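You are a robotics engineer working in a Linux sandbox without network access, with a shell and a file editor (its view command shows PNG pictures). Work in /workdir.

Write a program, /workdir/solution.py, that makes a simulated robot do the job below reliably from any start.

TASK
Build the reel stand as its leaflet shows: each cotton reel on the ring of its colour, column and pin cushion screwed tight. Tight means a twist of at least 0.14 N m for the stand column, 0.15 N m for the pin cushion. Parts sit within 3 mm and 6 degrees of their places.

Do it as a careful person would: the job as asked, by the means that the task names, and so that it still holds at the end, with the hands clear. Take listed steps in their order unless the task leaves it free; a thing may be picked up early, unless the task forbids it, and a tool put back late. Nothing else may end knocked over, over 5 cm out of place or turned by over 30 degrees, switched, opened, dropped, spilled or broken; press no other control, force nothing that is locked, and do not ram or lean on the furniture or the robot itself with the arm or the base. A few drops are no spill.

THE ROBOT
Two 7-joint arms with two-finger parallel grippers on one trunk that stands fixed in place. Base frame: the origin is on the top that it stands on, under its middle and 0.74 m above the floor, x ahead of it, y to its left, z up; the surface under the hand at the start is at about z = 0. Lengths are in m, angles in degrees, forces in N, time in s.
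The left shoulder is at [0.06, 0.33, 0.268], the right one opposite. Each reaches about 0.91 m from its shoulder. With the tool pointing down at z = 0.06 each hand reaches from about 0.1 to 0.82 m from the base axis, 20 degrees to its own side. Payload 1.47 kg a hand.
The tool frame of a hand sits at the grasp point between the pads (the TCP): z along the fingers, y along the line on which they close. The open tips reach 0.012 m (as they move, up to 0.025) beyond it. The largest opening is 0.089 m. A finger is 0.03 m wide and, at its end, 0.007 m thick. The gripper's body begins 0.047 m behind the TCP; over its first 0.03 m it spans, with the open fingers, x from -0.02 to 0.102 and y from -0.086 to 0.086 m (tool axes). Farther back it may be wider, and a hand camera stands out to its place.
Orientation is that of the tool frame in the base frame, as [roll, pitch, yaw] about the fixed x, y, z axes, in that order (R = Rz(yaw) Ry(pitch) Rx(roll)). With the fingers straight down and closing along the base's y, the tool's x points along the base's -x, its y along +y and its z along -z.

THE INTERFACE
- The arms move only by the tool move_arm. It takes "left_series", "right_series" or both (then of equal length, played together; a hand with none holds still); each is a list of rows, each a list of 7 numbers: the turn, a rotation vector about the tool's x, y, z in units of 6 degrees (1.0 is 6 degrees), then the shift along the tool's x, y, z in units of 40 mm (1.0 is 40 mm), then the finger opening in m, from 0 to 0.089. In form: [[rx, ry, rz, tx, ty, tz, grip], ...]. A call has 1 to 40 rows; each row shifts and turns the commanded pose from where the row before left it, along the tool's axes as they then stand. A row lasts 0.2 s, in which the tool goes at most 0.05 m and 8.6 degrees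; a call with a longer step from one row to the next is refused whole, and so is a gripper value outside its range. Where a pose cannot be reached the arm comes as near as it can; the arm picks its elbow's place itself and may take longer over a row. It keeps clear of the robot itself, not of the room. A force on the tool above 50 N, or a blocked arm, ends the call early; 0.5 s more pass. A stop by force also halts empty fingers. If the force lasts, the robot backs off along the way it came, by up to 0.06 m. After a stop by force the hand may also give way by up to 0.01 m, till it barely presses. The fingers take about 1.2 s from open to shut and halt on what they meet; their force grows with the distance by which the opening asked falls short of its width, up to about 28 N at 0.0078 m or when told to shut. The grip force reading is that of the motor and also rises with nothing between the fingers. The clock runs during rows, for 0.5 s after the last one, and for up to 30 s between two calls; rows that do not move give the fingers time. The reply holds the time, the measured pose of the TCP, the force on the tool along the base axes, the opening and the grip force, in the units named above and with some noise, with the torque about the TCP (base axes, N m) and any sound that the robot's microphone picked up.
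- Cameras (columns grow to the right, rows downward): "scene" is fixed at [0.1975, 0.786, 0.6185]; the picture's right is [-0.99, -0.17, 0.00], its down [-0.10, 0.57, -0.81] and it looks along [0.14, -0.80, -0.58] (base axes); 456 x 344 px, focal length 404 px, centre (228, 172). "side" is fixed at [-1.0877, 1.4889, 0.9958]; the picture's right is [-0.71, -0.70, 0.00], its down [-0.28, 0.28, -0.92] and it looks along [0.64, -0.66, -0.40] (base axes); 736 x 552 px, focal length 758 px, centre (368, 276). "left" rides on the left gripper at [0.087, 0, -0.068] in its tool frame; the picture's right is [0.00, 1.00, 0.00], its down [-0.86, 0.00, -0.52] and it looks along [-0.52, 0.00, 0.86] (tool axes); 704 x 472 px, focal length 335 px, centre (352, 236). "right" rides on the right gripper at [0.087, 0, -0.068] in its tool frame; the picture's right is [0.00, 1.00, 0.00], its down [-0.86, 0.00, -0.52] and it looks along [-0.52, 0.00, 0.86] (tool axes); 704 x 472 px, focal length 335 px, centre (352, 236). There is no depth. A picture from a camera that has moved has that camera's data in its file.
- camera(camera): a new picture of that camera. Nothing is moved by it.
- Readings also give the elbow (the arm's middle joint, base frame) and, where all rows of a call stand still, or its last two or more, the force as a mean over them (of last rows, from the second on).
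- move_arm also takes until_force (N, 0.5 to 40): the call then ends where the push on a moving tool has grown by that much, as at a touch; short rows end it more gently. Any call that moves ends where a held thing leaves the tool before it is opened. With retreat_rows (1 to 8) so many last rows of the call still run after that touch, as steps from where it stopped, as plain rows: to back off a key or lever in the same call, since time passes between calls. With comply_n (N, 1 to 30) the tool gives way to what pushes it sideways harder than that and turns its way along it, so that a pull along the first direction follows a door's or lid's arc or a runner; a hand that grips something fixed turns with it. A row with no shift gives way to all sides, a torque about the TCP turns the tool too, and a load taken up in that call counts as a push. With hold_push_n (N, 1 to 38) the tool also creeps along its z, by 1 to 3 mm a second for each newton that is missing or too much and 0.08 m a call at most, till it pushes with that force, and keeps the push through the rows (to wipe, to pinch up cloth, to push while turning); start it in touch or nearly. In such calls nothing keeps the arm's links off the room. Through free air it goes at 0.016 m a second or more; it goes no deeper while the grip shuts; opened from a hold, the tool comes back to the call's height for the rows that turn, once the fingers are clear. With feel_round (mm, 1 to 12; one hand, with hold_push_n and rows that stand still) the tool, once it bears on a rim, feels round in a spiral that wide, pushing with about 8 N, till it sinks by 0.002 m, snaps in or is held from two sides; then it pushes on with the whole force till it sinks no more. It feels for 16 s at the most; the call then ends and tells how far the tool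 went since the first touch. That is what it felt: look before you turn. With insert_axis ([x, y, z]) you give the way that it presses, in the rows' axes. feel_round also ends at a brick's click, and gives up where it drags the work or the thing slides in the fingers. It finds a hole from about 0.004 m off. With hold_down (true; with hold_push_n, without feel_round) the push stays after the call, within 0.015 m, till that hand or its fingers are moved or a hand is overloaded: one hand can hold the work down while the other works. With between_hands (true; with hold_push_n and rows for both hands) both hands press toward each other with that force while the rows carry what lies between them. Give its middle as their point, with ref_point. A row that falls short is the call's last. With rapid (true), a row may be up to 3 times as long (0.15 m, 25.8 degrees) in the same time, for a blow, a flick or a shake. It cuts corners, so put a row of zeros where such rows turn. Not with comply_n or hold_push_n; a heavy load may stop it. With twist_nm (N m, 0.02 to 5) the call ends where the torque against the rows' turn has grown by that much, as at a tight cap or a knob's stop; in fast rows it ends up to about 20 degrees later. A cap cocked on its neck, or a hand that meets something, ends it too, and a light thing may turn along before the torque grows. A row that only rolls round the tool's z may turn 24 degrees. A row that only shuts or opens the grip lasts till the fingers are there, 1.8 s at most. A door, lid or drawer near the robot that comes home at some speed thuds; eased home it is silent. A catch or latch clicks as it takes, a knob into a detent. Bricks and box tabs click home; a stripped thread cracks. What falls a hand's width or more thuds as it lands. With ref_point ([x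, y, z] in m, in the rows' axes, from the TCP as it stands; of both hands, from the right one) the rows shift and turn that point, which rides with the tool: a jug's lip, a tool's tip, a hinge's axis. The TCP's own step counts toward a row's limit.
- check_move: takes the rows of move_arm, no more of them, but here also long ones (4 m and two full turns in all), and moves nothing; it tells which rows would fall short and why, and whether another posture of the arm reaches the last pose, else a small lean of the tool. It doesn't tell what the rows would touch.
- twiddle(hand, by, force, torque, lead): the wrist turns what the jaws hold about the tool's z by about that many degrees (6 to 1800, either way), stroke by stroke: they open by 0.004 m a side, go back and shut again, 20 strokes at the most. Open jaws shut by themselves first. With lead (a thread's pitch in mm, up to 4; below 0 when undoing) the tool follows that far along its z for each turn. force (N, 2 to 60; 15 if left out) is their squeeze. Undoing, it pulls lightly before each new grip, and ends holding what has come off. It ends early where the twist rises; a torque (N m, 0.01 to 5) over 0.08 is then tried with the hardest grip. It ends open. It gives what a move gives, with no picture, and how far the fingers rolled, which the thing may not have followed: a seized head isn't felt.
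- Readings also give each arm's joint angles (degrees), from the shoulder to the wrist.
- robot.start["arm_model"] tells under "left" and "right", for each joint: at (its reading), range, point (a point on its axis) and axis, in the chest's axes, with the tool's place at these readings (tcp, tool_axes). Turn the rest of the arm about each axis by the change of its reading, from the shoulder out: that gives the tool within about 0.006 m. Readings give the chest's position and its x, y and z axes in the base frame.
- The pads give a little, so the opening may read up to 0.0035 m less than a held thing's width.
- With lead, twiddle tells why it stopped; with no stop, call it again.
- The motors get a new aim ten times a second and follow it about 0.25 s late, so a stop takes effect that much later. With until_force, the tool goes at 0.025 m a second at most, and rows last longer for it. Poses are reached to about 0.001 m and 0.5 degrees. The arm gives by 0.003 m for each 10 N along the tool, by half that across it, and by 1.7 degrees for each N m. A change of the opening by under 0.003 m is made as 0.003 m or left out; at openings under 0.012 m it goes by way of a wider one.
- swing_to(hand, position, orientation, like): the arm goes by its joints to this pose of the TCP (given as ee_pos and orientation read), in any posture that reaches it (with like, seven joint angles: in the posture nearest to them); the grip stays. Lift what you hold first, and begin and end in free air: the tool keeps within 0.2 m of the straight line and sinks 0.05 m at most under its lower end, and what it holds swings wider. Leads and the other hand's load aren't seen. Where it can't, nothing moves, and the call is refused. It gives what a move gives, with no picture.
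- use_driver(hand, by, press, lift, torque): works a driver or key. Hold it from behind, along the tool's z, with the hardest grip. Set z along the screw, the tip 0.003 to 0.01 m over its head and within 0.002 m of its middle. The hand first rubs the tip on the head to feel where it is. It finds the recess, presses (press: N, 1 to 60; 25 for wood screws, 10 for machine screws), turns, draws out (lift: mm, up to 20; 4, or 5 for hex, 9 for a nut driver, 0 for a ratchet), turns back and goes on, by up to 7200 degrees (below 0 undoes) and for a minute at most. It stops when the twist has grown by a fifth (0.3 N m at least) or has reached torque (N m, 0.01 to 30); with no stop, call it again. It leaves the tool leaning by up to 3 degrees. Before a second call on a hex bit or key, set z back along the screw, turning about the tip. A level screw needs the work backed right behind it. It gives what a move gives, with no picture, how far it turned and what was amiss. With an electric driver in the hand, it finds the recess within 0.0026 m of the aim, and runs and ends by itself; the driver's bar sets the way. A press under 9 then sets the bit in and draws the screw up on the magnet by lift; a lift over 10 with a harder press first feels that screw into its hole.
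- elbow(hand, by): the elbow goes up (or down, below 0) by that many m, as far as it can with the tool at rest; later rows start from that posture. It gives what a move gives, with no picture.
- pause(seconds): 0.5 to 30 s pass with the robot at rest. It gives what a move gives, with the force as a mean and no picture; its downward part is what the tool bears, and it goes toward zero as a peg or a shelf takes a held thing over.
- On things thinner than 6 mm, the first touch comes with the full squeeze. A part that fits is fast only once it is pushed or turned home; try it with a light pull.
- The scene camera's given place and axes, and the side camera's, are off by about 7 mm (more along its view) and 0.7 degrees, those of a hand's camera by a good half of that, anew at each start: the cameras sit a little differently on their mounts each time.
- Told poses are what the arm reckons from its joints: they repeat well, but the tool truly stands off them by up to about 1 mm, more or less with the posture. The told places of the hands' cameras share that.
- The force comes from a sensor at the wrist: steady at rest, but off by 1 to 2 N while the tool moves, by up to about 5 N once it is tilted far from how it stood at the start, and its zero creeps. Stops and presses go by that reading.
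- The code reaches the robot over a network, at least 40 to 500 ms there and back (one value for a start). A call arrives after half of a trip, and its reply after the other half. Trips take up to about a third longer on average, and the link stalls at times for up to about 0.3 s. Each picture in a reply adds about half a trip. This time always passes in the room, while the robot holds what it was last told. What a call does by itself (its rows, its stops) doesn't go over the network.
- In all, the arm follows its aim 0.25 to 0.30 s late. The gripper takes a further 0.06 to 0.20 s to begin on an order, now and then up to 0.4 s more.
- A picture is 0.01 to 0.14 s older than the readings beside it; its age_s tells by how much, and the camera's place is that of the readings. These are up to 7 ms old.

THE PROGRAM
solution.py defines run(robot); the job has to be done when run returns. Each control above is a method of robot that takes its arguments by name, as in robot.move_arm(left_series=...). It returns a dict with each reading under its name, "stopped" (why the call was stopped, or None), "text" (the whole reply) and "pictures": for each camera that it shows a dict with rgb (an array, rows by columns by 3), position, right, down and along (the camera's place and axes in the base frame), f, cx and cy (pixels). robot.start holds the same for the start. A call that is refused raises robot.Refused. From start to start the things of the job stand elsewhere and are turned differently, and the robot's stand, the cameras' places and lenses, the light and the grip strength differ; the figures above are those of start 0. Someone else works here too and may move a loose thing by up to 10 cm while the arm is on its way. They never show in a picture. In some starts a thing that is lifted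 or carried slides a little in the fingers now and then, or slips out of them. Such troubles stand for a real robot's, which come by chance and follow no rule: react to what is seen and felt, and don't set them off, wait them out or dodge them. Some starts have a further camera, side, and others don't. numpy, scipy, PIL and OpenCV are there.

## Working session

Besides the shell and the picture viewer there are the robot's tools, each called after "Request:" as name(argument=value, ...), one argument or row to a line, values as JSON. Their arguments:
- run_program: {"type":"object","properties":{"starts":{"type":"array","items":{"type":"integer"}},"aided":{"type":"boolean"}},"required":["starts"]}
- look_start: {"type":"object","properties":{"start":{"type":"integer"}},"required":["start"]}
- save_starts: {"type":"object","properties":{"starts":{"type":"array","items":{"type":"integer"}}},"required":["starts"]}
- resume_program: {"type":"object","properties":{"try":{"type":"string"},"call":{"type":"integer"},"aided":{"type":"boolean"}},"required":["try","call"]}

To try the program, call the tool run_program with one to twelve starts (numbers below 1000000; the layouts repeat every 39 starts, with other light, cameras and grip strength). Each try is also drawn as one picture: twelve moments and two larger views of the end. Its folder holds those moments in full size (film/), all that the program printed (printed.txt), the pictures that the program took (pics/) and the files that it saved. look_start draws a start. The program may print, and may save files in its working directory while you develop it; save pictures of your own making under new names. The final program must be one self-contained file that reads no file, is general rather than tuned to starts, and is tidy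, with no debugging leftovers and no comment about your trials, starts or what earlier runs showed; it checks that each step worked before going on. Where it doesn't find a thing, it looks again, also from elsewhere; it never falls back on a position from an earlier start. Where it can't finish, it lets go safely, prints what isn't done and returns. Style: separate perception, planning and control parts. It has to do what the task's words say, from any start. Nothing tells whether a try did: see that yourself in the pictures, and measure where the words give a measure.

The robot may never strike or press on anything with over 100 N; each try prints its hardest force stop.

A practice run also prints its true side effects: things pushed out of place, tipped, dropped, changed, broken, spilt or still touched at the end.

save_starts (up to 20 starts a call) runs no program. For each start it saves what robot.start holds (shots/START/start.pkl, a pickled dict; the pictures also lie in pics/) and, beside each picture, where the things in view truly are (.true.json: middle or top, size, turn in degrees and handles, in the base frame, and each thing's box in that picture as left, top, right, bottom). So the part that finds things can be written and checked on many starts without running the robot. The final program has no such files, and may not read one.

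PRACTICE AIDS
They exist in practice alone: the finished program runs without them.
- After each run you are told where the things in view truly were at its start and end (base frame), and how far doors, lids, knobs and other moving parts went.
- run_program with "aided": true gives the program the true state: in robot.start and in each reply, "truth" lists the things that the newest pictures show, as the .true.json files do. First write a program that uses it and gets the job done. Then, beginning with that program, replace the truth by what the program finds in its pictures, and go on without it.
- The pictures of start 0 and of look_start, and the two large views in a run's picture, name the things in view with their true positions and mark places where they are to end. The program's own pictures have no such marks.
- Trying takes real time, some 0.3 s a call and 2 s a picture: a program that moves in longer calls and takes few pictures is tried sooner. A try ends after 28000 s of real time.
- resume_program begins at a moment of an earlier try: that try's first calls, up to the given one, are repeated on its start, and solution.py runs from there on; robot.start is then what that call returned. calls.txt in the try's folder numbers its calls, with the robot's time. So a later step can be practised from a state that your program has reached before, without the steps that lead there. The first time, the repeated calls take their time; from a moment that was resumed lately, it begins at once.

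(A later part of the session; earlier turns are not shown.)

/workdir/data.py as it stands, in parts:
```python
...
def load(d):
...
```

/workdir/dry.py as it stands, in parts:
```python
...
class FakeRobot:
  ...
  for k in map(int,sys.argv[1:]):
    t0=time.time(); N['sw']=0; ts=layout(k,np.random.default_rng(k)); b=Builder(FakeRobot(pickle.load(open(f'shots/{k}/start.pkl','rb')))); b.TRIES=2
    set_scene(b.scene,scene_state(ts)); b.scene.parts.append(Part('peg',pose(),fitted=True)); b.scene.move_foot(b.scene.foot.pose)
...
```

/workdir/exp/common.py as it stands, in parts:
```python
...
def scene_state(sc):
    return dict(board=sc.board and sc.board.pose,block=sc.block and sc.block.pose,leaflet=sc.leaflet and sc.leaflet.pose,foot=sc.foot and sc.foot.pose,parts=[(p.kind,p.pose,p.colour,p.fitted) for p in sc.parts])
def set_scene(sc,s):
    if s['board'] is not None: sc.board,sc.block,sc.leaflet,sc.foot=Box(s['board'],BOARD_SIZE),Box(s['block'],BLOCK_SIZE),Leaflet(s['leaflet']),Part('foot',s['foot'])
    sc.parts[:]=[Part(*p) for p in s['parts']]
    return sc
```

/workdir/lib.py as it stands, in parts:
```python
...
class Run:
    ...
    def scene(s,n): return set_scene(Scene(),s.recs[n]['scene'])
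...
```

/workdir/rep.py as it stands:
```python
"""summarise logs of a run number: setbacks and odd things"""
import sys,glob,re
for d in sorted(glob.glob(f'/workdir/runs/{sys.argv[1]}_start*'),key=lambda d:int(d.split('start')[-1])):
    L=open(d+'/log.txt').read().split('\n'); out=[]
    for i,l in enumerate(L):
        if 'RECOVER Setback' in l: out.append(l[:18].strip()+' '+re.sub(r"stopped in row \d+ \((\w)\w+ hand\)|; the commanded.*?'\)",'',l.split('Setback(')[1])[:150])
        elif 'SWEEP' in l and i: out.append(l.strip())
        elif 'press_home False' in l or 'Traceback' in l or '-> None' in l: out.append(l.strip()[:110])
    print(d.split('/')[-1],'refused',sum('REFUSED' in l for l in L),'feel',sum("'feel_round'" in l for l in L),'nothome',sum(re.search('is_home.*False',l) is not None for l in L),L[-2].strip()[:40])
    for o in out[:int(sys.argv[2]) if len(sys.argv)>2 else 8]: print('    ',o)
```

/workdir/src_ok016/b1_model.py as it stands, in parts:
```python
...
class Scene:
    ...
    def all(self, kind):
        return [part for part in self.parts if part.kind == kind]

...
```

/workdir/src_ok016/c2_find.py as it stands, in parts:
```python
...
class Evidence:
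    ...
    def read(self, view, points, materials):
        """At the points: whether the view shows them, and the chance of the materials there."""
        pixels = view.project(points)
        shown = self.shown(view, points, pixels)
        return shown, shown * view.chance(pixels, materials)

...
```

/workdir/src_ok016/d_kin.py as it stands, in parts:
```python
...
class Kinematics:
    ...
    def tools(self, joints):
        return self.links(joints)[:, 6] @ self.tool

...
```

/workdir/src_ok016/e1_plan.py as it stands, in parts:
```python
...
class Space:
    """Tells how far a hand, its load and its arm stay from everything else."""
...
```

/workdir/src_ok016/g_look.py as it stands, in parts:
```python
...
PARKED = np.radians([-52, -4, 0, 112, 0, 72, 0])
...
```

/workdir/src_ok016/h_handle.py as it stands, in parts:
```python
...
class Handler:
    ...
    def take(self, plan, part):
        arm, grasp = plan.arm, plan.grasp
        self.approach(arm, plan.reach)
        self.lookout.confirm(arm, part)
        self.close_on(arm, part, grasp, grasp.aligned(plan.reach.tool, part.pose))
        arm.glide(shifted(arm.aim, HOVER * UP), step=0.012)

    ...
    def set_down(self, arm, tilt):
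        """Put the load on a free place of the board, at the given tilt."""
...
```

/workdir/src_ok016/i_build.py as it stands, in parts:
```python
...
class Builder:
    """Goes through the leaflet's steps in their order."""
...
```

Request:
run_program(
  starts=[2,5,8,10,12,14,18,23],
  aided=true,
)

```text
start 2: the program ran to its end; ended at 1293 s after 547 calls; force stops 0; side effects: none; picture: runs/017_start2/film.png
truly, at the start (base frame, m): round stand foot middle [0.29, 0.03, 0.03], turned -90.0 degrees; reel pin middle [0.365, 0.315, 0.049], turned -90.0 degrees; cotton reel middle [0.262, -0.123, 0.031], turned 111.0 degrees; reel pin middle [0.365, 0.275, 0.049], turned -90.0 degrees; cotton reel middle [0.419, 0.145, 0.031], turned 42.0 degrees; reel pin middle [0.365, 0.235, 0.049], turned -90.0 degrees; cotton reel middle [0.349, -0.271, 0.031], turned -47.0 degrees; reel pin middle [0.365, 0.195, 0.049], turned -90.0 degrees; cotton reel middle [0.432, -0.328, 0.022], turned 18.0 degrees; reel pin middle [0.365, 0.155, 0.049], turned -90.0 degrees; cotton reel middle [0.295, -0.222, 0.031], turned -127.0 degrees; steel thimble middle [0.132, 0.1, 0.011], turned 72.0 degrees; button dish middle [0.239, 0.308, 0.019], turned 72.0 degrees; stand column middle [0.12, -0.038, 0.02], turned 35.0 degrees; pin cushion middle [0.216, -0.262, 0.038], turned -65.0 degrees; reel stand leaflet middle [0.556, -0.022, 0.133], turned -91.0 degrees
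truly, at the end (base frame, m): round stand foot middle [0.29, 0.03, 0.03], turned -90.0 degrees; reel pin middle [0.263, -0.017, 0.053], turned -150.0 degrees; cotton reel middle [0.263, 0.076, 0.057], turned 5.0 degrees; reel pin middle [0.317, -0.017, 0.053], turned 180.0 degrees; cotton reel middle [0.317, 0.077, 0.057], turned 117.0 degrees; reel pin middle [0.344, 0.03, 0.053], turned -120.0 degrees; cotton reel middle [0.345, 0.03, 0.057], turned 57.0 degrees; reel pin middle [0.317, 0.077, 0.053], turned -120.0 degrees; cotton reel middle [0.317, -0.016, 0.057], turned -86.0 degrees; reel pin middle [0.263, 0.077, 0.053], turned 120.0 degrees; cotton reel middle [0.262, -0.017, 0.057], turned 52.0 degrees; steel thimble middle [0.236, 0.031, 0.046], turned 117.0 degrees; button dish middle [0.291, 0.03, 0.137], turned 84.0 degrees; stand column middle [0.29, 0.03, 0.09], turned 86.0 degrees; pin cushion middle [0.29, 0.03, 0.161], turned -48.0 degrees
Setback with the cushion: there is no free way for the arm.
The reel stand is built.
robot time 1293 calls 547 pics 115 cpu 121

start 5: the program ran to its end; ended at 1523 s after 599 calls; force stops 0; side effects: none; picture: runs/017_start5/film.png
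truly, at the start (base frame, m): round stand foot middle [0.291, 0.046, 0.03], turned -90.0 degrees; reel pin middle [0.366, 0.331, 0.049], turned -90.0 degrees; cotton reel middle [0.124, -0.066, 0.014], turned -92.0 degrees; reel pin middle [0.366, 0.291, 0.049], turned -90.0 degrees; cotton reel middle [0.43, 0.143, 0.031], turned 79.0 degrees; reel pin middle [0.366, 0.251, 0.049], turned -90.0 degrees; cotton reel middle [0.238, -0.314, 0.022], turned 39.0 degrees; reel pin middle [0.366, 0.211, 0.049], turned -90.0 degrees; cotton reel middle [0.113, -0.212, 0.014], turned -88.0 degrees; reel pin middle [0.366, 0.171, 0.049], turned -90.0 degrees; cotton reel middle [0.317, -0.139, 0.031], turned -122.0 degrees; steel thimble middle [0.161, -0.157, 0.02], turned 68.0 degrees; button dish middle [0.162, 0.199, 0.019], turned 70.0 degrees; stand column middle [0.136, 0.035, 0.022], turned 135.0 degrees; pin cushion middle [0.395, -0.105, 0.038], turned -55.0 degrees; reel stand leaflet middle [0.571, 0.033, 0.133], turned -90.0 degrees
truly, at the end (base frame, m): round stand foot middle [0.291, 0.047, 0.03], turned -90.0 degrees; reel pin middle [0.264, -0.001, 0.053], turned -150.0 degrees; cotton reel middle [0.265, 0.094, 0.057], turned 177.0 degrees; reel pin middle [0.318, 0.0, 0.053], turned 180.0 degrees; cotton reel middle [0.318, 0.094, 0.057], turned 94.0 degrees; reel pin middle [0.345, 0.047, 0.053], turned -120.0 degrees; cotton reel middle [0.346, 0.047, 0.057], turned 50.0 degrees; reel pin middle [0.319, 0.093, 0.053], turned 45.0 degrees; cotton reel middle [0.319, 0.001, 0.057], turned -11.0 degrees; reel pin middle [0.264, 0.093, 0.053], turned -90.0 degrees; cotton reel middle [0.265, 0.0, 0.057], turned 88.0 degrees; steel thimble middle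 [0.237, 0.047, 0.046], turned 39.0 degrees; button dish middle [0.292, 0.046, 0.137], turned 99.0 degrees; stand column middle [0.291, 0.047, 0.09], turned 157.0 degrees; pin cushion middle [0.291, 0.047, 0.161], turned -75.0 degrees
Setback with the column: the fingers met something on their way down.
The reel stand is built.
robot time 1523 calls 599 pics 124 cpu 115

start 8: the program ran to its end; ended at 1437 s after 597 calls; force stops 0; side effects: none; picture: runs/017_start8/film.png
truly, at the start (base frame, m): round stand foot middle [0.305, -0.051, 0.03], turned -1.0 degrees; reel pin middle [0.42, 0.27, 0.049], turned -91.0 degrees; cotton reel middle [0.157, -0.327, 0.014], turned 84.0 degrees; reel pin middle [0.419, 0.23, 0.049], turned -91.0 degrees; cotton reel middle [0.277, -0.379, 0.022], turned 111.0 degrees; reel pin middle [0.419, 0.19, 0.049], turned -91.0 degrees; cotton reel middle [0.437, -0.224, 0.031], turned -102.0 degrees; reel pin middle [0.418, 0.15, 0.049], turned -91.0 degrees; cotton reel middle [0.226, -0.217, 0.031], turned -103.0 degrees; reel pin middle [0.418, 0.11, 0.049], turned -91.0 degrees; cotton reel middle [0.207, -0.166, 0.031], turned 105.0 degrees; steel thimble middle [0.228, -0.363, 0.011], turned -106.0 degrees; button dish middle [0.193, 0.089, 0.017], turned 3.0 degrees; stand column middle [0.274, 0.325, 0.02], turned 163.0 degrees; pin cushion middle [0.343, -0.253, 0.038], turned 13.0 degrees; pin block middle [0.419, 0.19, 0.021], turned -91.0 degrees
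truly, at the end (base frame, m): round stand foot middle [0.301, -0.052, 0.03], turned 3.0 degrees; reel pin middle [0.349, -0.076, 0.053], turned -140.0 degrees; cotton reel middle [0.256, -0.081, 0.057], turned -107.0 degrees; reel pin middle [0.346, -0.022, 0.053], turned -90.0 degrees; cotton reel middle [0.254, -0.028, 0.057], turned 65.0 degrees; reel pin middle [0.298, 0.002, 0.053], turned -88.0 degrees; cotton reel middle [0.298, 0.003, 0.057], turned -117.0 degrees; reel pin middle [0.253, -0.028, 0.053], turned -159.0 degrees; cotton reel middle [0.347, -0.022, 0.057], turned -164.0 degrees; reel pin middle [0.257, -0.081, 0.053], turned -90.0 degrees; cotton reel middle [0.349, -0.075, 0.057], turned -36.0 degrees; steel thimble middle [0.304, -0.106, 0.046], turned -90.0 degrees; button dish middle [0.301, -0.051, 0.137], turned 4.0 degrees; stand column middle [0.301, -0.052, 0.09], turned -57.0 degrees; pin cushion middle [0.301, -0.052, 0.161], turned -29.0 degrees
Setback with the column: a swing ended early (stopped (left hand): the held thing left the tool; the commanded pose is now the measured one).
Setback with the pin for the red ring: a move ended early (stopped in row 5 (right hand): the held thing left the tool; the commanded pose is now the measured one).
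Setback with the red reel: there is no free way for the arm.
The reel stand is built.
robot time 1437 calls 597 pics 123 cpu 127

start 10: the program ran to its end; ended at 1388 s after 558 calls; force stops 0; side effects: none; picture: runs/017_start10/film.png
truly, at the start (base frame, m): round stand foot middle [0.204, -0.09, 0.03], turned -19.0 degrees; reel pin middle [0.362, 0.208, 0.049], turned -91.0 degrees; cotton reel middle [0.361, -0.32, 0.031], turned 123.0 degrees; reel pin middle [0.361, 0.168, 0.049], turned -91.0 degrees; cotton reel middle [0.287, -0.256, 0.031], turned -175.0 degrees; reel pin middle [0.361, 0.128, 0.049], turned -91.0 degrees; cotton reel middle [0.18, -0.284, 0.031], turned -97.0 degrees; reel pin middle [0.36, 0.088, 0.049], turned -91.0 degrees; cotton reel middle [0.191, -0.234, 0.031], turned 76.0 degrees; reel pin middle [0.359, 0.048, 0.049], turned -91.0 degrees; cotton reel middle [0.394, -0.052, 0.031], turned 95.0 degrees; steel thimble middle [0.46, -0.332, 0.011], turned 130.0 degrees; button dish middle [0.2, 0.112, 0.019], turned -108.0 degrees; stand column middle [0.218, 0.281, 0.019], turned 134.0 degrees; pin cushion middle [0.213, -0.38, 0.038], turned -35.0 degrees; pin block middle [0.361, 0.128, 0.021], turned -91.0 degrees
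truly, at the end (base frame, m): round stand foot middle [0.204, -0.09, 0.03], turned -21.0 degrees; reel pin middle [0.238, -0.132, 0.053], turned -93.0 degrees; cotton reel middle [0.15, -0.098, 0.057], turned -88.0 degrees; reel pin middle [0.257, -0.081, 0.053], turned -63.0 degrees; cotton reel middle [0.169, -0.049, 0.057], turned -85.0 degrees; reel pin middle [0.223, -0.04, 0.053], turned -93.0 degrees; cotton reel middle [0.222, -0.039, 0.057], turned -84.0 degrees; reel pin middle [0.17, -0.048, 0.053], turned -123.0 degrees; cotton reel middle [0.257, -0.082, 0.057], turned 15.0 degrees; reel pin middle [0.15, -0.098, 0.053], turned -47.0 degrees; cotton reel middle [0.239, -0.133, 0.057], turned -5.0 degrees; steel thimble middle [0.185, -0.14, 0.046], turned 144.0 degrees; button dish middle [0.204, -0.091, 0.137], turned -112.0 degrees; stand column middle [0.204, -0.09, 0.09], turned 69.0 degrees; pin cushion middle [0.204, -0.09, 0.161], turned -51.0 degrees
The reel stand is built.
robot time 1388 calls 558 pics 118 cpu 118

start 12: the program ran to its end; ended at 1715 s after 664 calls; force stops 0; side effects: none; picture: runs/017_start12/film.png
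truly, at the start (base frame, m): round stand foot middle [0.296, -0.047, 0.03], turned -87.0 degrees; reel pin middle [0.356, 0.241, 0.049], turned -87.0 degrees; cotton reel middle [0.473, -0.151, 0.014], turned -84.0 degrees; reel pin middle [0.358, 0.201, 0.049], turned -87.0 degrees; cotton reel middle [0.19, -0.209, 0.031], turned -126.0 degrees; reel pin middle [0.36, 0.161, 0.049], turned -87.0 degrees; cotton reel middle [0.385, -0.151, 0.031], turned 156.0 degrees; reel pin middle [0.362, 0.121, 0.049], turned -87.0 degrees; cotton reel middle [0.333, -0.238, 0.031], turned -45.0 degrees; reel pin middle [0.364, 0.081, 0.049], turned -87.0 degrees; cotton reel middle [0.181, -0.153, 0.031], turned 81.0 degrees; steel thimble middle [0.277, -0.209, 0.02], turned 85.0 degrees; button dish middle [0.186, 0.277, 0.017], turned 143.0 degrees; stand column middle [0.525, 0.219, 0.016], turned 176.0 degrees; pin cushion middle [0.195, -0.456, 0.028], turned -103.0 degrees; reel stand leaflet middle [0.6, -0.079, 0.133], turned -88.0 degrees
truly, at the end (base frame, m): round stand foot middle [0.296, -0.047, 0.03], turned -87.0 degrees; reel pin middle [0.272, -0.095, 0.053], turned -105.0 degrees; cotton reel middle [0.266, -0.002, 0.057], turned -60.0 degrees; reel pin middle [0.326, -0.093, 0.053], turned -86.0 degrees; cotton reel middle [0.321, 0.0, 0.057], turned -63.0 degrees; reel pin middle [0.35, -0.045, 0.053], turned -42.0 degrees; cotton reel middle [0.351, -0.044, 0.057], turned 36.0 degrees; reel pin middle [0.321, 0.0, 0.053], turned -71.0 degrees; cotton reel middle [0.325, -0.092, 0.057], turned 177.0 degrees; reel pin middle [0.266, -0.003, 0.053], turned -179.0 degrees; cotton reel middle [0.271, -0.096, 0.057], turned -69.0 degrees; steel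 thimble middle [0.242, -0.051, 0.046], turned 40.0 degrees; button dish middle [0.297, -0.047, 0.137], turned 143.0 degrees; stand column middle [0.296, -0.047, 0.09], turned -178.0 degrees; pin cushion middle [0.296, -0.047, 0.161], turned 62.0 degrees
Setback with the purple reel: a move ended early (stopped in row 5 (left hand): the held thing left the tool; the commanded pose is now the measured one).
Setback with the cushion: there is no free way for the arm.
The reel stand is built.
robot time 1715 calls 664 pics 134 cpu 133

start 14: the program ran to its end; ended at 1610 s after 634 calls; force stops 0; side effects: none; picture: runs/017_start14/film.png
truly, at the start (base frame, m): round stand foot middle [0.325, -0.007, 0.03], turned -91.0 degrees; reel pin middle [0.407, 0.277, 0.049], turned -91.0 degrees; cotton reel middle [0.189, -0.1, 0.031], turned 75.0 degrees; reel pin middle [0.406, 0.237, 0.049], turned -91.0 degrees; cotton reel middle [0.188, -0.366, 0.022], turned 22.0 degrees; reel pin middle [0.405, 0.197, 0.049], turned -91.0 degrees; cotton reel middle [0.191, -0.271, 0.031], turned 125.0 degrees; reel pin middle [0.404, 0.157, 0.049], turned -91.0 degrees; cotton reel middle [0.493, -0.267, 0.014], turned -97.0 degrees; reel pin middle [0.403, 0.117, 0.049], turned -91.0 degrees; cotton reel middle [0.392, -0.258, 0.031], turned -71.0 degrees; steel thimble middle [0.285, -0.118, 0.02], turned -176.0 degrees; button dish middle [0.3, 0.14, 0.019], turned -55.0 degrees; stand column middle [0.439, 0.343, 0.016], turned -111.0 degrees; pin cushion middle [0.309, -0.259, 0.038], turned -44.0 degrees; reel stand leaflet middle [0.607, -0.012, 0.133], turned -92.0 degrees
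truly, at the end (base frame, m): round stand foot middle [0.326, -0.007, 0.03], turned -91.0 degrees; reel pin middle [0.298, -0.053, 0.053], turned -154.0 degrees; cotton reel middle [0.3, 0.04, 0.057], turned 120.0 degrees; reel pin middle [0.352, -0.054, 0.053], turned -137.0 degrees; cotton reel middle [0.354, 0.04, 0.057], turned 130.0 degrees; reel pin middle [0.38, -0.008, 0.053], turned -122.0 degrees; cotton reel middle [0.381, -0.008, 0.057], turned -138.0 degrees; reel pin middle [0.354, 0.039, 0.053], turned -134.0 degrees; cotton reel middle [0.352, -0.054, 0.057], turned 149.0 degrees; reel pin middle [0.3, 0.041, 0.053], turned -62.0 degrees; cotton reel middle [0.298, -0.053, 0.057], turned -162.0 degrees; steel thimble middle [0.271, -0.005, 0.046], turned 76.0 degrees; button dish middle [0.326, -0.007, 0.137], turned -55.0 degrees; stand column middle [0.326, -0.007, 0.09], turned 9.0 degrees; pin cushion middle [0.326, -0.007, 0.161], turned -49.0 degrees
The reel stand is built.
robot time 1610 calls 634 pics 131 cpu 120

start 18: the program ran to its end; ended at 1328 s after 585 calls; force stops 0; side effects: none; picture: runs/017_start18/film.png
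truly, at the start (base frame, m): round stand foot middle [0.324, 0.042, 0.03], turned -86.0 degrees; reel pin middle [0.38, 0.332, 0.049], turned -86.0 degrees; cotton reel middle [0.242, 0.21, 0.031], turned -56.0 degrees; reel pin middle [0.382, 0.292, 0.049], turned -86.0 degrees; cotton reel middle [0.162, -0.246, 0.014], turned 101.0 degrees; reel pin middle [0.385, 0.252, 0.049], turned -86.0 degrees; cotton reel middle [0.323, -0.227, 0.031], turned 42.0 degrees; reel pin middle [0.388, 0.212, 0.049], turned -86.0 degrees; cotton reel middle [0.425, -0.304, 0.014], turned 8.0 degrees; reel pin middle [0.39, 0.172, 0.049], turned -86.0 degrees; cotton reel middle [0.465, -0.217, 0.031], turned -28.0 degrees; steel thimble middle [0.165, -0.151, 0.011], turned 30.0 degrees; button dish middle [0.18, -0.01, 0.017], turned 60.0 degrees; stand column middle [0.325, 0.172, 0.025], turned -143.0 degrees; pin cushion middle [0.44, -0.136, 0.038], turned -37.0 degrees; pin block middle [0.385, 0.252, 0.021], turned -86.0 degrees
truly, at the end (base frame, m): round stand foot middle [0.324, 0.043, 0.03], turned -86.0 degrees; reel pin middle [0.3, -0.006, 0.053], turned -100.0 degrees; cotton reel middle [0.294, 0.086, 0.057], turned 109.0 degrees; reel pin middle [0.354, -0.002, 0.053], turned -86.0 degrees; cotton reel middle [0.347, 0.091, 0.057], turned -27.0 degrees; reel pin middle [0.378, 0.046, 0.053], turned -100.0 degrees; cotton reel middle [0.378, 0.046, 0.057], turned 147.0 degrees; reel pin middle [0.348, 0.091, 0.053], turned -70.0 degrees; cotton reel middle [0.354, -0.001, 0.057], turned 178.0 degrees; reel pin middle [0.294, 0.087, 0.053], turned -85.0 degrees; cotton reel middle [0.3, -0.006, 0.057], turned -149.0 degrees; steel thimble middle [0.27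, 0.039, 0.046], turned -10.0 degrees; button dish middle [0.325, 0.042, 0.137], turned 55.0 degrees; stand column middle [0.324, 0.043, 0.09], turned -118.0 degrees; pin cushion middle [0.324, 0.043, 0.161], turned -65.0 degrees
The reel stand is built.
robot time 1328 calls 585 pics 123 cpu 97

start 23: the program ran to its end; ended at 1338 s after 588 calls; force stops 0; side effects: none; picture: runs/017_start23/film.png
truly, at the start (base frame, m): round stand foot middle [0.247, -0.089, 0.03], turned -90.0 degrees; reel pin middle [0.395, 0.199, 0.049], turned -90.0 degrees; cotton reel middle [0.394, -0.042, 0.031], turned 164.0 degrees; reel pin middle [0.394, 0.159, 0.049], turned -90.0 degrees; cotton reel middle [0.369, -0.156, 0.031], turned -167.0 degrees; reel pin middle [0.394, 0.119, 0.049], turned -90.0 degrees; cotton reel middle [0.488, -0.146, 0.014], turned 90.0 degrees; reel pin middle [0.394, 0.079, 0.049], turned -90.0 degrees; cotton reel middle [0.2, -0.388, 0.031], turned -166.0 degrees; reel pin middle [0.394, 0.039, 0.049], turned -90.0 degrees; cotton reel middle [0.268, -0.276, 0.031], turned -34.0 degrees; steel thimble middle [0.324, -0.386, 0.02], turned -90.0 degrees; button dish middle [0.223, 0.092, 0.019], turned -32.0 degrees; stand column middle [0.484, 0.009, 0.02], turned -20.0 degrees; pin cushion middle [0.251, -0.466, 0.029], turned -106.0 degrees; pin block middle [0.394, 0.119, 0.021], turned -90.0 degrees
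truly, at the end (base frame, m): round stand foot middle [0.247, -0.089, 0.03], turned -92.0 degrees; reel pin middle [0.219, -0.135, 0.053], turned 133.0 degrees; cotton reel middle [0.222, -0.041, 0.057], turned -33.0 degrees; reel pin middle [0.273, -0.136, 0.053], turned -92.0 degrees; cotton reel middle [0.276, -0.043, 0.057], turned -124.0 degrees; reel pin middle [0.301, -0.09, 0.053], turned -122.0 degrees; cotton reel middle [0.302, -0.09, 0.057], turned 56.0 degrees; reel pin middle [0.276, -0.043, 0.053], turned -63.0 degrees; cotton reel middle [0.274, -0.136, 0.057], turned 44.0 degrees; reel pin middle [0.222, -0.041, 0.053], turned -62.0 degrees; cotton reel middle [0.218, -0.134, 0.057], turned 173.0 degrees; steel thimble middle [0.193, -0.087, 0.046], turned -92.0 degrees; button dish middle [0.247, -0.088, 0.137], turned -36.0 degrees; stand column middle [0.247, -0.089, 0.09], turned 108.0 degrees; pin cushion middle [0.247, -0.089, 0.161], turned 153.0 degrees
The reel stand is built.
robot time 1338 calls 588 pics 126 cpu 105
```

```bash
cd /workdir && python3 rep.py 017
```

```text
017_start2 refused 0 feel 0 nothome 1 1293 c547 p115 END cpu 121
     974 c482 p103 RE 'there is no free way for the arm') ['mount', 'take', 'approach', 'travel']
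017_start5 refused 1 feel 2 nothome 2 1523 c599 p124 END cpu 115
     153 c77 p23 RECO 'the fingers met something on their way down') ['mount', 'take', 'close_on', 'go_round']
     492 c178 p42 press_home False z over seat (2.2,0.7,10.9)
017_start8 refused 4 feel 3 nothome 2 1437 c597 p123 END cpu 127
     196 c103 p27 REC 'a swing ended early (stopped (left hand): the held thing left the tool ['mount', 'fit', 'insert', 'bring_over_seat', 'approach', 'travel', 'swing']
     411 c152 p35 REC 'a move ended early (: the held thing left the tool ['mount', 'take', 'glide']
     734 c326 p67 REC 'there is no free way for the arm') ['mount', 'set_down', 'approach', 'travel']
017_start10 refused 0 feel 4 nothome 2 1388 c558 p118 END cpu 118
     928 c424 p92 press_home False z over seat (-5.9,-0.1,49.6)
     954 c431 p93 press_home False z over seat (-0.7,3.7,50.5)
017_start12 refused 0 feel 1 nothome 1 1715 c664 p134 END cpu 133
     1046 c433 p91 REC 'a move ended early (: the held thing left the tool ['mount', 'take', 'glide']
     1361 c583 p121 RE 'there is no free way for the arm') ['mount', 'set_down', 'approach', 'travel']
017_start14 refused 0 feel 3 nothome 3 1610 c634 p131 END cpu 120
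     702 c280 p63 press_home False z over seat (-1.5,-2.3,8.7)
     730 c287 p64 press_home False z over seat (4.3,-5.8,4.9)
017_start18 refused 0 feel 1 nothome 3 1328 c585 p123 END cpu 97
017_start23 refused 1 feel 2 nothome 4 1338 c588 p126 END cpu 105
```

```bash
cd /workdir && grep -n -B14 -A12 "press_home False" runs/017_start14/log.txt | cut -c1-260 | head -60; echo; grep -n -B10 -A12 "press_home False" runs/017_start10/log.txt | cut -c1-260 | head -50
```

```text
99-  643 c259 p59   reply left ['until_force'] (351.6,-53.6,93.3) op 0.0079 F [0.3 0.3 1.1] stopped in row 20 (left hand): TOUCH
100-  643 c259 p59 press_home True z over seat (1.0,0.0,0.8)
101-  652 c264 p60 foot [59] (325.0,-6.7,29.0) yaw -1.5 sup 0.82 n 229 err(-1.0,0.3,-1.0) tilt 0/0 
102-  652 c264 p60 onmate pin for the blue ring [59] off (0.4,-0.2,0.2) m 0.55 err(-0.8,-0.3,0.2) tilt 0/0
103-  652 c264 p60 is_home pin for the blue ring True
104-  652 c264 p60 PLAN pin for the purple ring (406.7,277.5,49.0) t0 az77 -> (None, 'left', 'cost 0.3 lean 0 open 0.022') dt 0
105-  656 c267 p61 confirmed pin for the purple ring err(0.2,-0.6,0.0) tilt 0/0 m 0.38
106-  665 c270 p61 shut left (407.6,276.4,89.9) op 0.0077
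107-  671 c274 p62 inhand pin for the purple ring 61 shift (-0.8,-0.1,3.3) ang 2.3 m 0.58 err(-0.7,0.3,-3.2) tilt 2/0 | before err(0.1,0.4,0.1) tilt 0/0
108-  671 c274 p62 foot [61] (325.2,-6.2,29.0) yaw -1.4 sup 0.75 n 269 err(-0.8,0.8,-1.0) tilt 0/0 
109-  679 c277 p63 inhand pin for the purple ring 62 shift (-0.3,0.0,2.2) ang 1.6 m 0.56 err(-0.6,-0.1,-5.1) tilt 2/2 | before err(-0.4,-0.1,-3.0) tilt 0/2
110-  679 c277 p63 foot [62] (325.4,-6.4,29.0) yaw -1.4 sup 0.79 n 227 err(-0.6,0.6,-1.0) tilt 0/0 
111-  684 c279 p63   reply left ['until_force'] (295.2,-53.5,111.5) op 0.0077 F [0.2 0.2 1. ] stopped in row 14 (left hand): TOUCH
112-  702 c280 p63   reply left ['hold_push_n', 'feel_round', 'insert_axis'] (293.6,-55.6,108.0) op 0.0077 F [-1.   1.3  7.5] the left tool went since the first touch: [-0.0018, -0.0014, -0.0035]
113:  702 c280 p63 press_home False z over seat (-1.5,-2.3,8.7)
114-  706 c284 p64 inhand pin for the purple ring 63 shift (-0.8,0.0,0.9) ang 0.2 m 0.57 err(-1.7,-0.1,-10.0) tilt 1/6 | before err(-1.0,0.1,-9.1) tilt 0/6
115-  706 c284 p64 foot [63] (325.5,-6.6,29.0) yaw -1.4 sup 0.79 n 237 err(-0.5,0.4,-1.0) tilt 0/0 
116-  713 c286 p64   reply left ['until_force'] (296.3,-53.7,108.2) op 0.0077 F [0.  0.5 0.8] stopped in row 17 (left hand): TOUCH
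117-  730 c287 p64   reply left ['hold_push_n', 'feel_round', 'insert_axis'] (299.4,-58.8,105.1) op 0.0077 F [1.6 3.4 7.9] the left tool went since the first touch: [0.0029, -0.0043, -0.003]
118:  730 c287 p64 press_home False z over seat (4.3,-5.8,4.9)
119-  735 c291 p65 inhand pin for the purple ring 64 shift (-0.4,-0.0,-0.8) ang 0.2 m 0.43 err(-1.2,-0.4,-11.8) tilt 0/1 | before err(-0.8,-0.4,-12.5) tilt 0/1
120-  735 c291 p65 foot [64] (325.5,-6.6,29.0) yaw -1.3 sup 0.84 n 233 err(-0.5,0.4,-1.0) tilt 0/0 
121-  742 c293 p65 press_home True z over seat (-0.5,0.4,-2.0)
122-  751 c299 p66 foot [65] (325.4,-6.6,29.0) yaw -1.3 sup 0.85 n 235 err(-0.6,0.4,-1.0) tilt 0/0 
123-  751 c299 p66 onmate pin for the purple ring [65] off (-0.0,0.1,0.0) m 0.59 err(-0.7,0.5,0.0) tilt 0/0
124-  751 c299 p66 is_home pin for the purple ring True
125-  759 c305 p68 find red reel [66, 67] (188.5,-100.5,30.8) m 0.75 err(-0.5,-0.5,-0.2) tilt 1/0
126-  759 c305 p68 PLAN red reel (188.5,-100.5,30.8) t1 az19 -> (None, 'left', 'cost 0.3 lean 0 open 0.044') dt 0
127-  762 c308 p69 confirmed red reel err(-0.6,-0.6,-0.3) tilt 1/0 m 0.66
128-  770 c311 p69 shut left (188.6,-99.5,59.0) op 0.0299
129-  774 c315 p70 inhand red reel 69 shift (-0.2,-0.1,0.3) ang 1.5 m 0.52 err(-0.7,-0.7,-0.4) tilt 1/1 | before err(-0.7,-0.5,-0.2) tilt 0/1
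130-  774 c315 p70 foot [69] (325.5,-6.8,29.0) yaw -1.4 sup 0.86 n 149 err(-0.5,0.2,-1.0) tilt 0/0 

171-  886 c408 p89 find purple reel [87, 88] (393.2,-52.0,30.5) m 0.71 err(-0.8,0.0,-0.5) tilt 0/0
172-  886 c408 p89 PLAN purple reel (393.2,-52.0,30.5) t0 az0 -> (None, 'left', 'cost 0.9 lean 0 open 0.044') dt 0
173-  889 c411 p90 confirmed purple reel err(-0.5,-0.1,-0.3) tilt 0/0 m 0.64
174-  897 c414 p90 shut left (393.1,-52.1,58.4) op 0.0291
175-  902 c418 p91 inhand purple reel 90 shift (-1.4,0.1,1.3) ang 0.6 m 0.62 err(-1.2,0.9,-1.6) tilt 1/0 | before err(-0.8,-0.4,-0.3) tilt 0/0
176-  902 c418 p91 foot [90] (203.3,-90.4,29.0) yaw 70.4 sup 0.83 n 137 err(-0.7,-0.4,-1.0) tilt 0/0 
177-  906 c421 p92 inhand purple reel 91 shift (-0.5,0.0,0.6) ang 0.4 m 0.63 err(-1.1,2.2,-1.7) tilt 0/1 | before err(-1.0,1.7,-1.1) tilt 0/1
178-  906 c421 p92 foot [91] (203.5,-90.3,29.0) yaw 70.4 sup 0.80 n 103 err(-0.5,-0.3,-1.0) tilt 0/0 
179-  911 c423 p92   reply left ['until_force'] (239.3,-133.9,138.3) op 0.0291 F [ 0.2 -1.2  1.3] stopped in row 10 (left hand): TOUCH
180-  928 c424 p92   reply left ['hold_push_n', 'feel_round', 'insert_axis'] (237.3,-139.2,136.2) op 0.0288 F [ 0.2 -0.5  7.3] the left tool went since the first touch: [-0.0024, -0.0047, -0.0017]
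181:  928 c424 p92 press_home False z over seat (-5.9,-0.1,49.6)
182-  932 c428 p93 inhand purple reel 92 shift (-1.8,0.1,-0.1) ang 7.6 m 0.62 err(-1.0,2.9,-2.9) tilt 7/9 | before err(-0.4,1.1,-3.0) tilt 0/9
183-  932 c428 p93 foot [92] (203.6,-90.2,29.0) yaw 70.4 sup 0.85 n 98 err(-0.4,-0.2,-1.0) tilt 0/0 
184-  937 c430 p93   reply left ['until_force'] (239.0,-132.5,137.7) op 0.0288 F [ 0.5 -0.8  1.4] stopped in row 11 (left hand): TOUCH
185-  954 c431 p93   reply left ['hold_push_n', 'feel_round', 'insert_axis'] (234.6,-130.2,137.2) op 0.0288 F [ 0.2 -0.7  7.8] the left tool went since the first touch: [-0.0044, 0.0027, -0.0002]
186:  954 c431 p93 press_home False z over seat (-0.7,3.7,50.5)
187-  958 c435 p94 inhand purple reel 93 shift (0.1,-0.0,-0.2) ang 0.3 m 0.64 err(-0.9,2.1,-2.6) tilt 0/1 | before err(-1.0,2.2,-2.8) tilt 0/1
188-  958 c435 p94 foot [93] (203.5,-90.3,29.0) yaw 70.4 sup 0.91 n 82 err(-0.5,-0.3,-1.0) tilt 0/0 
189-  971 c438 p94   reply left ['until_force'] (239.1,-130.3,84.1) op 0.0288 F [ 0.3 -0.7  0.9] stopped in row 4 (left hand): TOUCH
190-  971 c438 p94 press_home True z over seat (0.8,-0.5,-2.4)
191-  978 c443 p95 foot [94] (203.6,-90.6,29.0) yaw 70.4 sup 0.66 n 198 err(-0.4,-0.6,-1.0) tilt 0/0 
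192-  978 c443 p95 onmate purple reel [94] off (-0.3,-0.7,-0.1) m 0.68 err(-0.8,-0.2,-0.1) tilt 1/0
193-  978 c443 p95 is_home purple reel True
194-  990 c451 p97 find thimble [95, 96] (459.9,-332.2,11.2) m 0.55 err(-0.1,-0.2,0.2) tilt 0/0
195-  990 c451 p97 PLAN thimble (459.9,-332.2,11.2) t0 az0 -> (None, 'right', 'cost 5.2 lean 0 open 0.032') dt 3
196-  998 c454 p98 confirmed thimble err(-0.1,-0.1,0.2) tilt 0/0 m 0.36
197- 1006 c457 p98 shut right (459.5,-331.7,31.5) op 0.0192
198- 1011 c461 p99 inhand thimble 98 shift (0.5,0.0,-0.1) ang 0.3 m 0.39 err(-0.2,0.0,-0.5) tilt 0/0 | before err(-0.5,-0.4,-0.7) tilt 0/0
```

```bash
cd /workdir && grep -il "thud\|sound\|crack\|click" runs/01[4-7]*/log.txt; grep -ih "thud\|sound\|crack\|click" runs/01[4-7]*/log.txt | cut -c1-250 | head; for s in 2 8 12; do grep -B6 -A5 "no free way" runs/017_start$s/log.txt | cut -c1-200; echo; done; cat dbg_way.py | head -40
```

```text
  960 c471 p100 press_home True z over seat (-0.1,0.0,0.1)
  966 c476 p101 foot [100] (290.5,29.4,29.0) yaw -0.0 sup 0.74 n 102 err(0.5,-0.6,-1.0) tilt 0/0 
  966 c476 p101 onmate dish [100] off (0.3,0.0,-1.4) m 0.72 err(-0.2,-0.6,-1.9) tilt 0/0
  966 c476 p101 is_home dish True
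  974 c482 p103 find cushion [101, 102] (216.2,-262.3,37.2) m 0.61 err(0.2,-0.3,-0.8) tilt 1/0
  974 c482 p103 PLAN cushion (216.2,-262.3,37.2) t0 az0 -> (None, 'right', 'cost 5.1 lean 0 open 0.064') dt 4
  974 c482 p103 RECOVER Setback('there is no free way for the arm') ['mount', 'take', 'approach', 'travel']
  997 c489 p105 find cushion [103, 104] (216.2,-262.6,37.7) m 0.61 err(0.2,-0.6,-0.3) tilt 1/0
  997 c489 p105 PLAN cushion (216.2,-262.6,37.7) t0 az0 -> (0, 'left', 'cost 2.5 lean 30 open 0.064') dt 12
 1019 c494 p106 confirmed cushion err(0.2,-0.7,-1.3) tilt 0/0 m 0.58
 1026 c497 p106 shut left (219.7,-259.1,54.6) op 0.0505
 1032 c502 p107 inhand cushion 106 shift (0.5,-0.0,-0.8) ang 1.5 m 0.50 err(0.8,0.5,-0.7) tilt 2/0 | before err(0.2,-0.2,-1.2) tilt 0/0

  691 c304 p64 inhand red reel 63 shift (-1.4,0.0,-0.2) ang 1.0 m 0.21 err(-8.8,-1.3,-5.7) tilt 1/117 | before err(-9.4,-1.4,-7.0) tilt 0/117
  697 c306 p64   reply right ['until_force'] (265.6,179.3,44.9) op 0.0285 F [-0.4  0.4  0.2] stopped in row 16 (right hand): TOUCH
  714 c317 p66 find red reel [64, 65] (287.2,178.0,23.6) m 0.69 err(0.2,0.0,0.6) tilt 90/90
  714 c317 p66 PLAN red reel (287.2,178.0,23.6) t90 az10 -> (0, 'left', 'cost 3.4 lean 45 open 0.044') dt 2
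  725 c321 p67 confirmed red reel err(0.2,0.1,0.7) tilt 90/90 m 0.60
  732 c324 p67 shut left (306.8,181.2,38.4) op 0.0300
  734 c326 p67 RECOVER Setback('there is no free way for the arm') ['mount', 'set_down', 'approach', 'travel']
  748 c329 p67   reply left ['hand', 'position', 'orientation', 'like'] (288.6,195.9,111.4) op 0.0000 F [-0.4 -0.6  0.7] stopped (left hand): the held thing left the tool
  766 c339 p69 find yellow reel [67, 68] (277.5,-378.8,21.7) m 0.65 err(0.5,0.2,-0.3) tilt 0/0
  766 c339 p69 PLAN yellow reel (277.5,-378.8,21.7) t0 az0 -> (None, 'right', 'cost 2.6 lean 0 open 0.044') dt 1
  770 c342 p70 confirmed yellow reel err(0.5,0.4,-0.5) tilt 0/0 m 0.63
  778 c345 p70 shut right (278.0,-378.6,49.5) op 0.0297

 1330 c569 p118 onmate dish [117] off (0.1,-0.1,-1.4) m 0.75 err(-0.8,0.3,-1.9) tilt 0/0
 1330 c569 p118 is_home dish True
 1341 c575 p120 find cushion [118, 119] (193.7,-456.1,30.4) m 0.75 err(-1.3,-0.1,2.4) tilt 165/165
 1341 c575 p120 PLAN cushion (193.7,-456.1,30.4) t165 az-53 -> (70, 'right', 'cost 2.1 lean 132 open 0.064') dt 1
 1350 c579 p121 confirmed cushion err(-0.7,-0.2,0.6) tilt 166/165 m 0.63
 1359 c582 p121 shut right (199.3,-463.5,27.6) op 0.0496
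 1361 c583 p121 RECOVER Setback('there is no free way for the arm') ['mount', 'set_down', 'approach', 'travel']
 1380 c588 p122 inhand cushion 121 shift (1.6,-0.2,-0.6) ang 3.8 m 0.54 err(-0.4,-1.3,1.3) tilt 66/70 | before err(-0.3,-1.5,-0.4) tilt 70/70
 1386 c590 p122   reply right ['until_force'] (337.0,-255.4,41.2) op 0.0496 F [ 0.5 -0.2 -0.1] stopped in row 7 (right hand): TOUCH
 1402 c600 p124 find cushion [122, 123] (339.8,-258.8,31.2) m 0.69 err(-0.2,-0.8,-0.8) tilt 64/67
 1402 c600 p124 PLAN cushion (339.8,-258.8,31.2) t64 az89 -> (0, 'left', 'cost 1.7 lean 40 open 0.064') dt 1
 1416 c605 p125 confirmed cushion err(-0.2,-0.4,-0.9) tilt 65/67 m 0.65

from dry import *
_way=Space.way
def terms(sp,arm,start,end):
    span=np.abs(end-start).max(); share=np.linspace(0,1,int(span/0.06)+3); joints=start+share[:,None]*(end-start)
    tools=arm.kinematics.tools(joints)
    balls=placed(tools,np.vstack([finger_spheres(arm.opening),PALM]+([arm.load_spheres()] if arm.load else [])))
    g=[sp.room_gap(balls,[arm.load]),sp.stand_gap(balls),sp.arm_gap(arm,joints)+15*MM]
    margin=np.minimum(25*MM,0.06*span*np.minimum(share,1-share))
    line=tools[0,:3,3]+share[:,None]*(tools[-1,:3,3]-tools[0,:3,3])
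    return 'span %.2f gaps %s at %s stray %.3f sink %.3f'%(span,[round(float((x-margin).min()),3) for x in g],[round(share[(x-margin).argmin()],2) for x in g],np.linalg.norm(tools[:,:3,3]-line,axis=1).max(),min(tools[0,2,3],tools[-1,2,3])-tools[:,2,3].min())
def way(s,arm,goal,barred=()):
    w=_way(s,arm,goal,barred)
    if w is None:
        print('NOWAY',arm.name,arm.load and arm.load.name,'from',arm.pose[:3,3],np.degrees(arm.joints).round(),'to',arm.kinematics.tools(goal)[0][:3,3],np.degrees(goal).round())
        print('    direct',terms(s,arm,arm.joints,goal))
        for r in s._raised(arm,arm.joints)[1:2]: print('    up',terms(s,arm,arm.joints,r))
        for r2 in s._raised(arm,goal)[1:2]: print('    down',terms(s,arm,r2,goal)); print('    across',terms(s,arm,r,r2))
    return w
Space.way=way
src=open('dry.py').read().split("if __name__=='__main__':")[1]
exec('if 1:'+src)
```

```bash
cd /workdir && export OMP_NUM_THREADS=1 OPENBLAS_NUM_THREADS=1 && sed -n '/PLAN red reel/,/RECOVER/p' runs/017_start8/log.txt | head -14 | cut -c1-200; cat > t_way.py <<'E'
"""reproduce a travel from a logged moment: run n kind[:colour] [setdown]"""
from dry import *
exec(open('dbg_way.py').read().split("src=open")[0].split('\n',1)[1])
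def setup(d,n):
    R=Run(d); k=int(d.split('start')[1])%39
    b=Builder(FakeRobot(pickle.load(open(f'shots/{k}/start.pkl','rb'))))
    set_scene(b.scene,R.recs[n]['scene'])
    for arm in b.lookout.arms.values():
        q=R.recs[n]['joints'] if arm.name==R.recs[n]['hand'] else PARKED
        arm.joints=q; arm.pose=arm.aim=arm.kinematics.tools(q)[0]; arm.waiting=PARKED
    return b,R
if __name__=='__main__':
  for d,n,kind,col in (('017_start2',103,'cushion',''),('017_start8',66,'reel','red'),('017_start12',120,'cushion','')):
    b,R=setup(d,n)
    if d=='017_start2':
        b2,_=setup(d,102); s=scene_state(b.scene); b=b2; set_scene(b.scene,s)
    part=next(p for p in b.scene.all(kind) if p.colour==col)
    plan=b.planner.plan(part); print(d,plan.arm.name,plan.tilt,plan.cost)
    try:
        b.handler.take(plan,part)
        if plan.tilt is not None: b.handler.set_down(plan.arm,plan.tilt)
    except Setback as e: print(e)
E
python3 t_way.py
```

```text
  659 c293 p62 PLAN red reel (157.7,-326.5,13.8) t90 az-6 -> (0, 'right', 'cost 10.7 lean 53 open 0.044') dt 11
  676 c296 p63 confirmed red reel err(0.7,0.4,-0.1) tilt 90/90 m 0.60
  684 c299 p63 shut right (177.2,-329.0,31.9) op 0.0300
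  691 c304 p64 inhand red reel 63 shift (-1.4,0.0,-0.2) ang 1.0 m 0.21 err(-8.8,-1.3,-5.7) tilt 1/117 | before err(-9.4,-1.4,-7.0) tilt 0/117
  697 c306 p64   reply right ['until_force'] (265.6,179.3,44.9) op 0.0285 F [-0.4  0.4  0.2] stopped in row 16 (right hand): TOUCH
  714 c317 p66 find red reel [64, 65] (287.2,178.0,23.6) m 0.69 err(0.2,0.0,0.6) tilt 90/90
  714 c317 p66 PLAN red reel (287.2,178.0,23.6) t90 az10 -> (0, 'left', 'cost 3.4 lean 45 open 0.044') dt 2
  725 c321 p67 confirmed red reel err(0.2,0.1,0.7) tilt 90/90 m 0.60
  732 c324 p67 shut left (306.8,181.2,38.4) op 0.0300
  734 c326 p67 RECOVER Setback('there is no free way for the arm') ['mount', 'set_down', 'approach', 'travel']
  990 c463 p96 PLAN red reel (282.9,180.8,30.7) t0 az0 -> (None, 'right', 'cost 1.9 lean 0 open 0.044') dt 1
 1002 c468 p97 confirmed red reel err(-0.1,0.2,0.0) tilt 0/0 m 0.71
 1011 c471 p97 shut right (282.3,181.1,58.7) op 0.0291
 1020 c476 p98 inhand red reel 97 shift (-0.5,0.1,1.0) ang 0.4 m 0.59 err(1.0,1.0,-1.2) tilt 0/0 | before err(0.6,0.7,-0.3) tilt 0/0
017_start2 right None 1.703497870798508
017_start8 right 0 3.984006693396103
017_start12 right 70 2.264550828907817
```

```bash
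cd /workdir && export OMP_NUM_THREADS=1 OPENBLAS_NUM_THREADS=1 && mkdir -p ways && cat > dry2.py <<'E'
"""dry run that saves each failed way to ways/*.pkl"""
from dry import *
exec(open('dbg_way.py').read().split("src=open")[0].split('\n',1)[1])
import os
_w2=Space.way; CNT=[0]
def way2(s,arm,goal,barred=()):
    w=_w2(s,arm,goal,barred)
    if w is None:
        CNT[0]+=1
        pickle.dump(dict(k=k,scene=scene_state(s.scene),arm=arm.name,goal=goal,joints={a.name:(a.joints,a.waiting) for a in s.arms.values()},opening=arm.opening,
            load=arm.load and s.scene.parts.index(arm.load),grasp=arm.load and (arm.grasp.hold,arm.grasp.width)),open(f'ways/{k}_{CNT[0]}.pkl','wb'))
    return w
Space.way=way2
src=open('dry.py').read().split("if __name__=='__main__':")[1].replace('default_rng(k)','default_rng(k+int(os.environ.get("SEED",0)))')
exec('if 1:'+src)
E
(python3 dry2.py $(seq 0 2 38) > dryA.txt 2>&1 &) ; (python3 dry2.py $(seq 1 2 38) > dryB.txt 2>&1 &) ; sleep 560; cat dryA.txt dryB.txt | cut -c1-210
```

```text
layout 0 shift [ 0.046 -0.006  0.   ]
   plan dish [0.204  0.234  0.0176] 12 -> 0 right cost 4.6 (g 1.3 pick 2.7) lean 21 t 29.5
   missing [] swings 85 t 44
layout 2 shift None
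   plan column [ 0.12   -0.038   0.0198] 98 -> 90 left cost 5.4 (g 1.1 pick 4.0) lean 94 t 5.2
NOWAY right None from [ 0.2337 -0.2518  0.1069] [-21. -33.  48. 159.  19.  72. 157.] to [ 0.216  -0.262   0.1182] [ 84. -31. -44. 158. 152. -49. 169.]
    direct span 2.32 gaps [0.022, 0.055, 0.043] at [np.float64(0.92), np.float64(1.0), np.float64(1.0)] stray 0.278 sink 0.000
    up span 0.42 gaps [0.037, 0.063, 0.051] at [np.float64(0.0), np.float64(0.5), np.float64(0.5)] stray 0.007 sink 0.000
    down span 0.42 gaps [0.046, 0.051, 0.037] at [np.float64(1.0), np.float64(0.56), np.float64(0.56)] stray 0.007 sink 0.000
    across span 2.95 gaps [0.108, 0.055, 0.052] at [np.float64(0.14), np.float64(1.0), np.float64(1.0)] stray 0.354 sink 0.001
Setback with the cushion: there is no free way for the arm.
   missing [] swings 107 t 61
layout 4 shift None
   missing [] swings 78 t 20
layout 6 shift None
   plan column [0.46   0.344  0.0159] 91 -> 90 left cost 1.6 (g 0.0 pick 0.7) lean 90 t 2.7
   plan purple reel [0.497  0.058  0.0232] 63 -> 0 left cost 12.3 (g 3.0 pick 8.6) lean 62 t 7.7
   missing [] swings 121 t 66
layout 8 shift None
   plan red reel [ 0.157  -0.327   0.0148] 90 -> 90 right cost 12.4 (g 2.6 pick 9.3) lean 90 t 9.2
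   plan thimble [ 0.228 -0.363  0.011] 0 -> 0 right cost 5.6 (g 1.3 pick 4.2) lean 8 t 16.4
   missing [] swings 96 t 44
layout 10 shift None
   plan thimble [ 0.46  -0.332  0.011] 0 -> 0 right cost 7.8 (g 1.4 pick 5.7) lean 0 t 2.9
   missing [] swings 107 t 42
layout 12 shift None
   plan column [0.525  0.219  0.0159] 91 -> 90 left cost 1.2 (g 0.0 pick 0.1) lean 90 t 2.8
   plan red reel [ 0.473  -0.151   0.0148] 90 -> 90 right cost 2.5 (g 0.6 pick 1.6) lean 90 t 3.7
   plan dish [0.186  0.277  0.0183] 11 -> 0 left cost 5.6 (g 1.3 pick 4.0) lean 20 t 15.2
   missing [] swings 117 t 48
layout 14 shift None
   missing [] swings 89 t 43
layout 16 shift None
   plan column [0.133  0.113  0.0198] 98 -> 90 right cost 0.9 (g 0.0 pick 0.5) lean 94 t 6.6
   missing [] swings 102 t 59
layout 18 shift None
   missing [] swings 101 t 32
layout 20 shift None
   missing [] swings 94 t 33
layout 22 shift None
   missing [] swings 88 t 27
layout 24 shift None
   missing [] swings 94 t 29
layout 1 shift None
   missing [] swings 98 t 36
layout 3 shift None
   plan dish [0.194  0.229  0.0183] 13 -> 0 right cost 4.7 (g 1.3 pick 3.1) lean 21 t 24.7
   missing [] swings 108 t 66
layout 5 shift None
   plan dish [0.162 0.199 0.019] 0 -> 0 right cost 4.6 (g 1.3 pick 2.4) lean 15 t 17.0
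   missing [] swings 114 t 57
layout 7 shift None
   plan column [0.277  0.26   0.0249] 91 -> 90 right cost 2.0 (g 0.0 pick 0.6) lean 90 t 6.0
   missing [] swings 98 t 37
layout 9 shift None
   missing [] swings 85 t 20
layout 11 shift None
   missing [] swings 84 t 27
layout 13 shift None
   missing [] swings 87 t 19
layout 15 shift None
   missing [] swings 87 t 15
layout 17 shift [0.042 0.    0.   ]
   missing [] swings 94 t 12
layout 19 shift [0.036 0.    0.   ]
   plan column [0.53   0.073  0.0159] 91 -> 90 left cost 4.4 (g 0.9 pick 2.8) lean 90 t 2.9
   plan yellow reel [ 0.163  -0.318   0.0148] 90 -> 0 right cost 9.8 (g 1.7 pick 5.6) lean 53 t 9.4
NOWAY right purple reel from [ 0.165  -0.4204  0.0884] [-17.  -4.   5. 157. -17.  79. 170.] to [ 0.3075 -0.3643  0.1001] [ 20. -44. -25. 175. 136. -12.  27.]
    direct span 2.66 gaps [-0.01, 0.039, 0.023] at [np.float64(0.2), np.float64(0.07), np.float64(0.85)] stray 0.183 sink 0.024
    up span 0.46 gaps [0.053, 0.049, 0.056] at [np.float64(0.0), np.float64(0.56), np.float64(0.56)] stray 0.008 sink 0.000
    down span 0.55 gaps [0.057, 0.046, 0.031] at [np.float64(1.0), np.float64(0.45), np.float64(0.64)] stray 0.011 sink 0.000
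    across span 2.82 gaps [0.046, 0.046, 0.05] at [np.float64(0.2), np.float64(0.04), np.float64(1.0)] stray 0.297 sink 0.029
Setback with the purple reel: there is no free way for the arm.
   plan thimble [ 0.268 -0.458  0.02 ] 0 -> None right cost 9.4 (g 0.0 pick 1.3) lean 0 t 3.2
   missing [] swings 103 t 52
layout 21 shift None
   plan thimble [ 0.234 -0.301  0.02 ] 0 -> 0 left cost 4.9 (g 1.3 pick 2.8) lean 8 t 24.4
   plan cushion [ 0.183 -0.221  0.038] 0 -> 0 left cost 2.8 (g 0.8 pick 1.5) lean 30 t 17.7
   missing [] swings 89 t 66
layout 23 shift None
   NO PLAN column [0.484  0.009  0.0198] 98 13.7
Setback with the column: there is no way to take it.
   NO PLAN column [0.484  0.009  0.0198] 98 13.2
Setback with the column: there is no way to take it.
   missing ['the column', 'the pin for the purple ring'] swings 11 t 28
layout 25 shift None
   missing [] swings 86 t 43
layout 27 shift None
   plan column [0.257 0.143 0.024] 92 -> 90 right cost 2.2 (g 0.6 pick 0.8) lean 91 t 5.3
   missing [] swings 84 t 27
layout 29 shift [ 0.046 -0.006  0.   ]
   plan green reel [ 0.156  -0.295   0.0148] 90 -> 90 right cost 12.1 (g 3.3 pick 8.1) lean 120 t 8.8
   missing [] swings 87 t 48
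```

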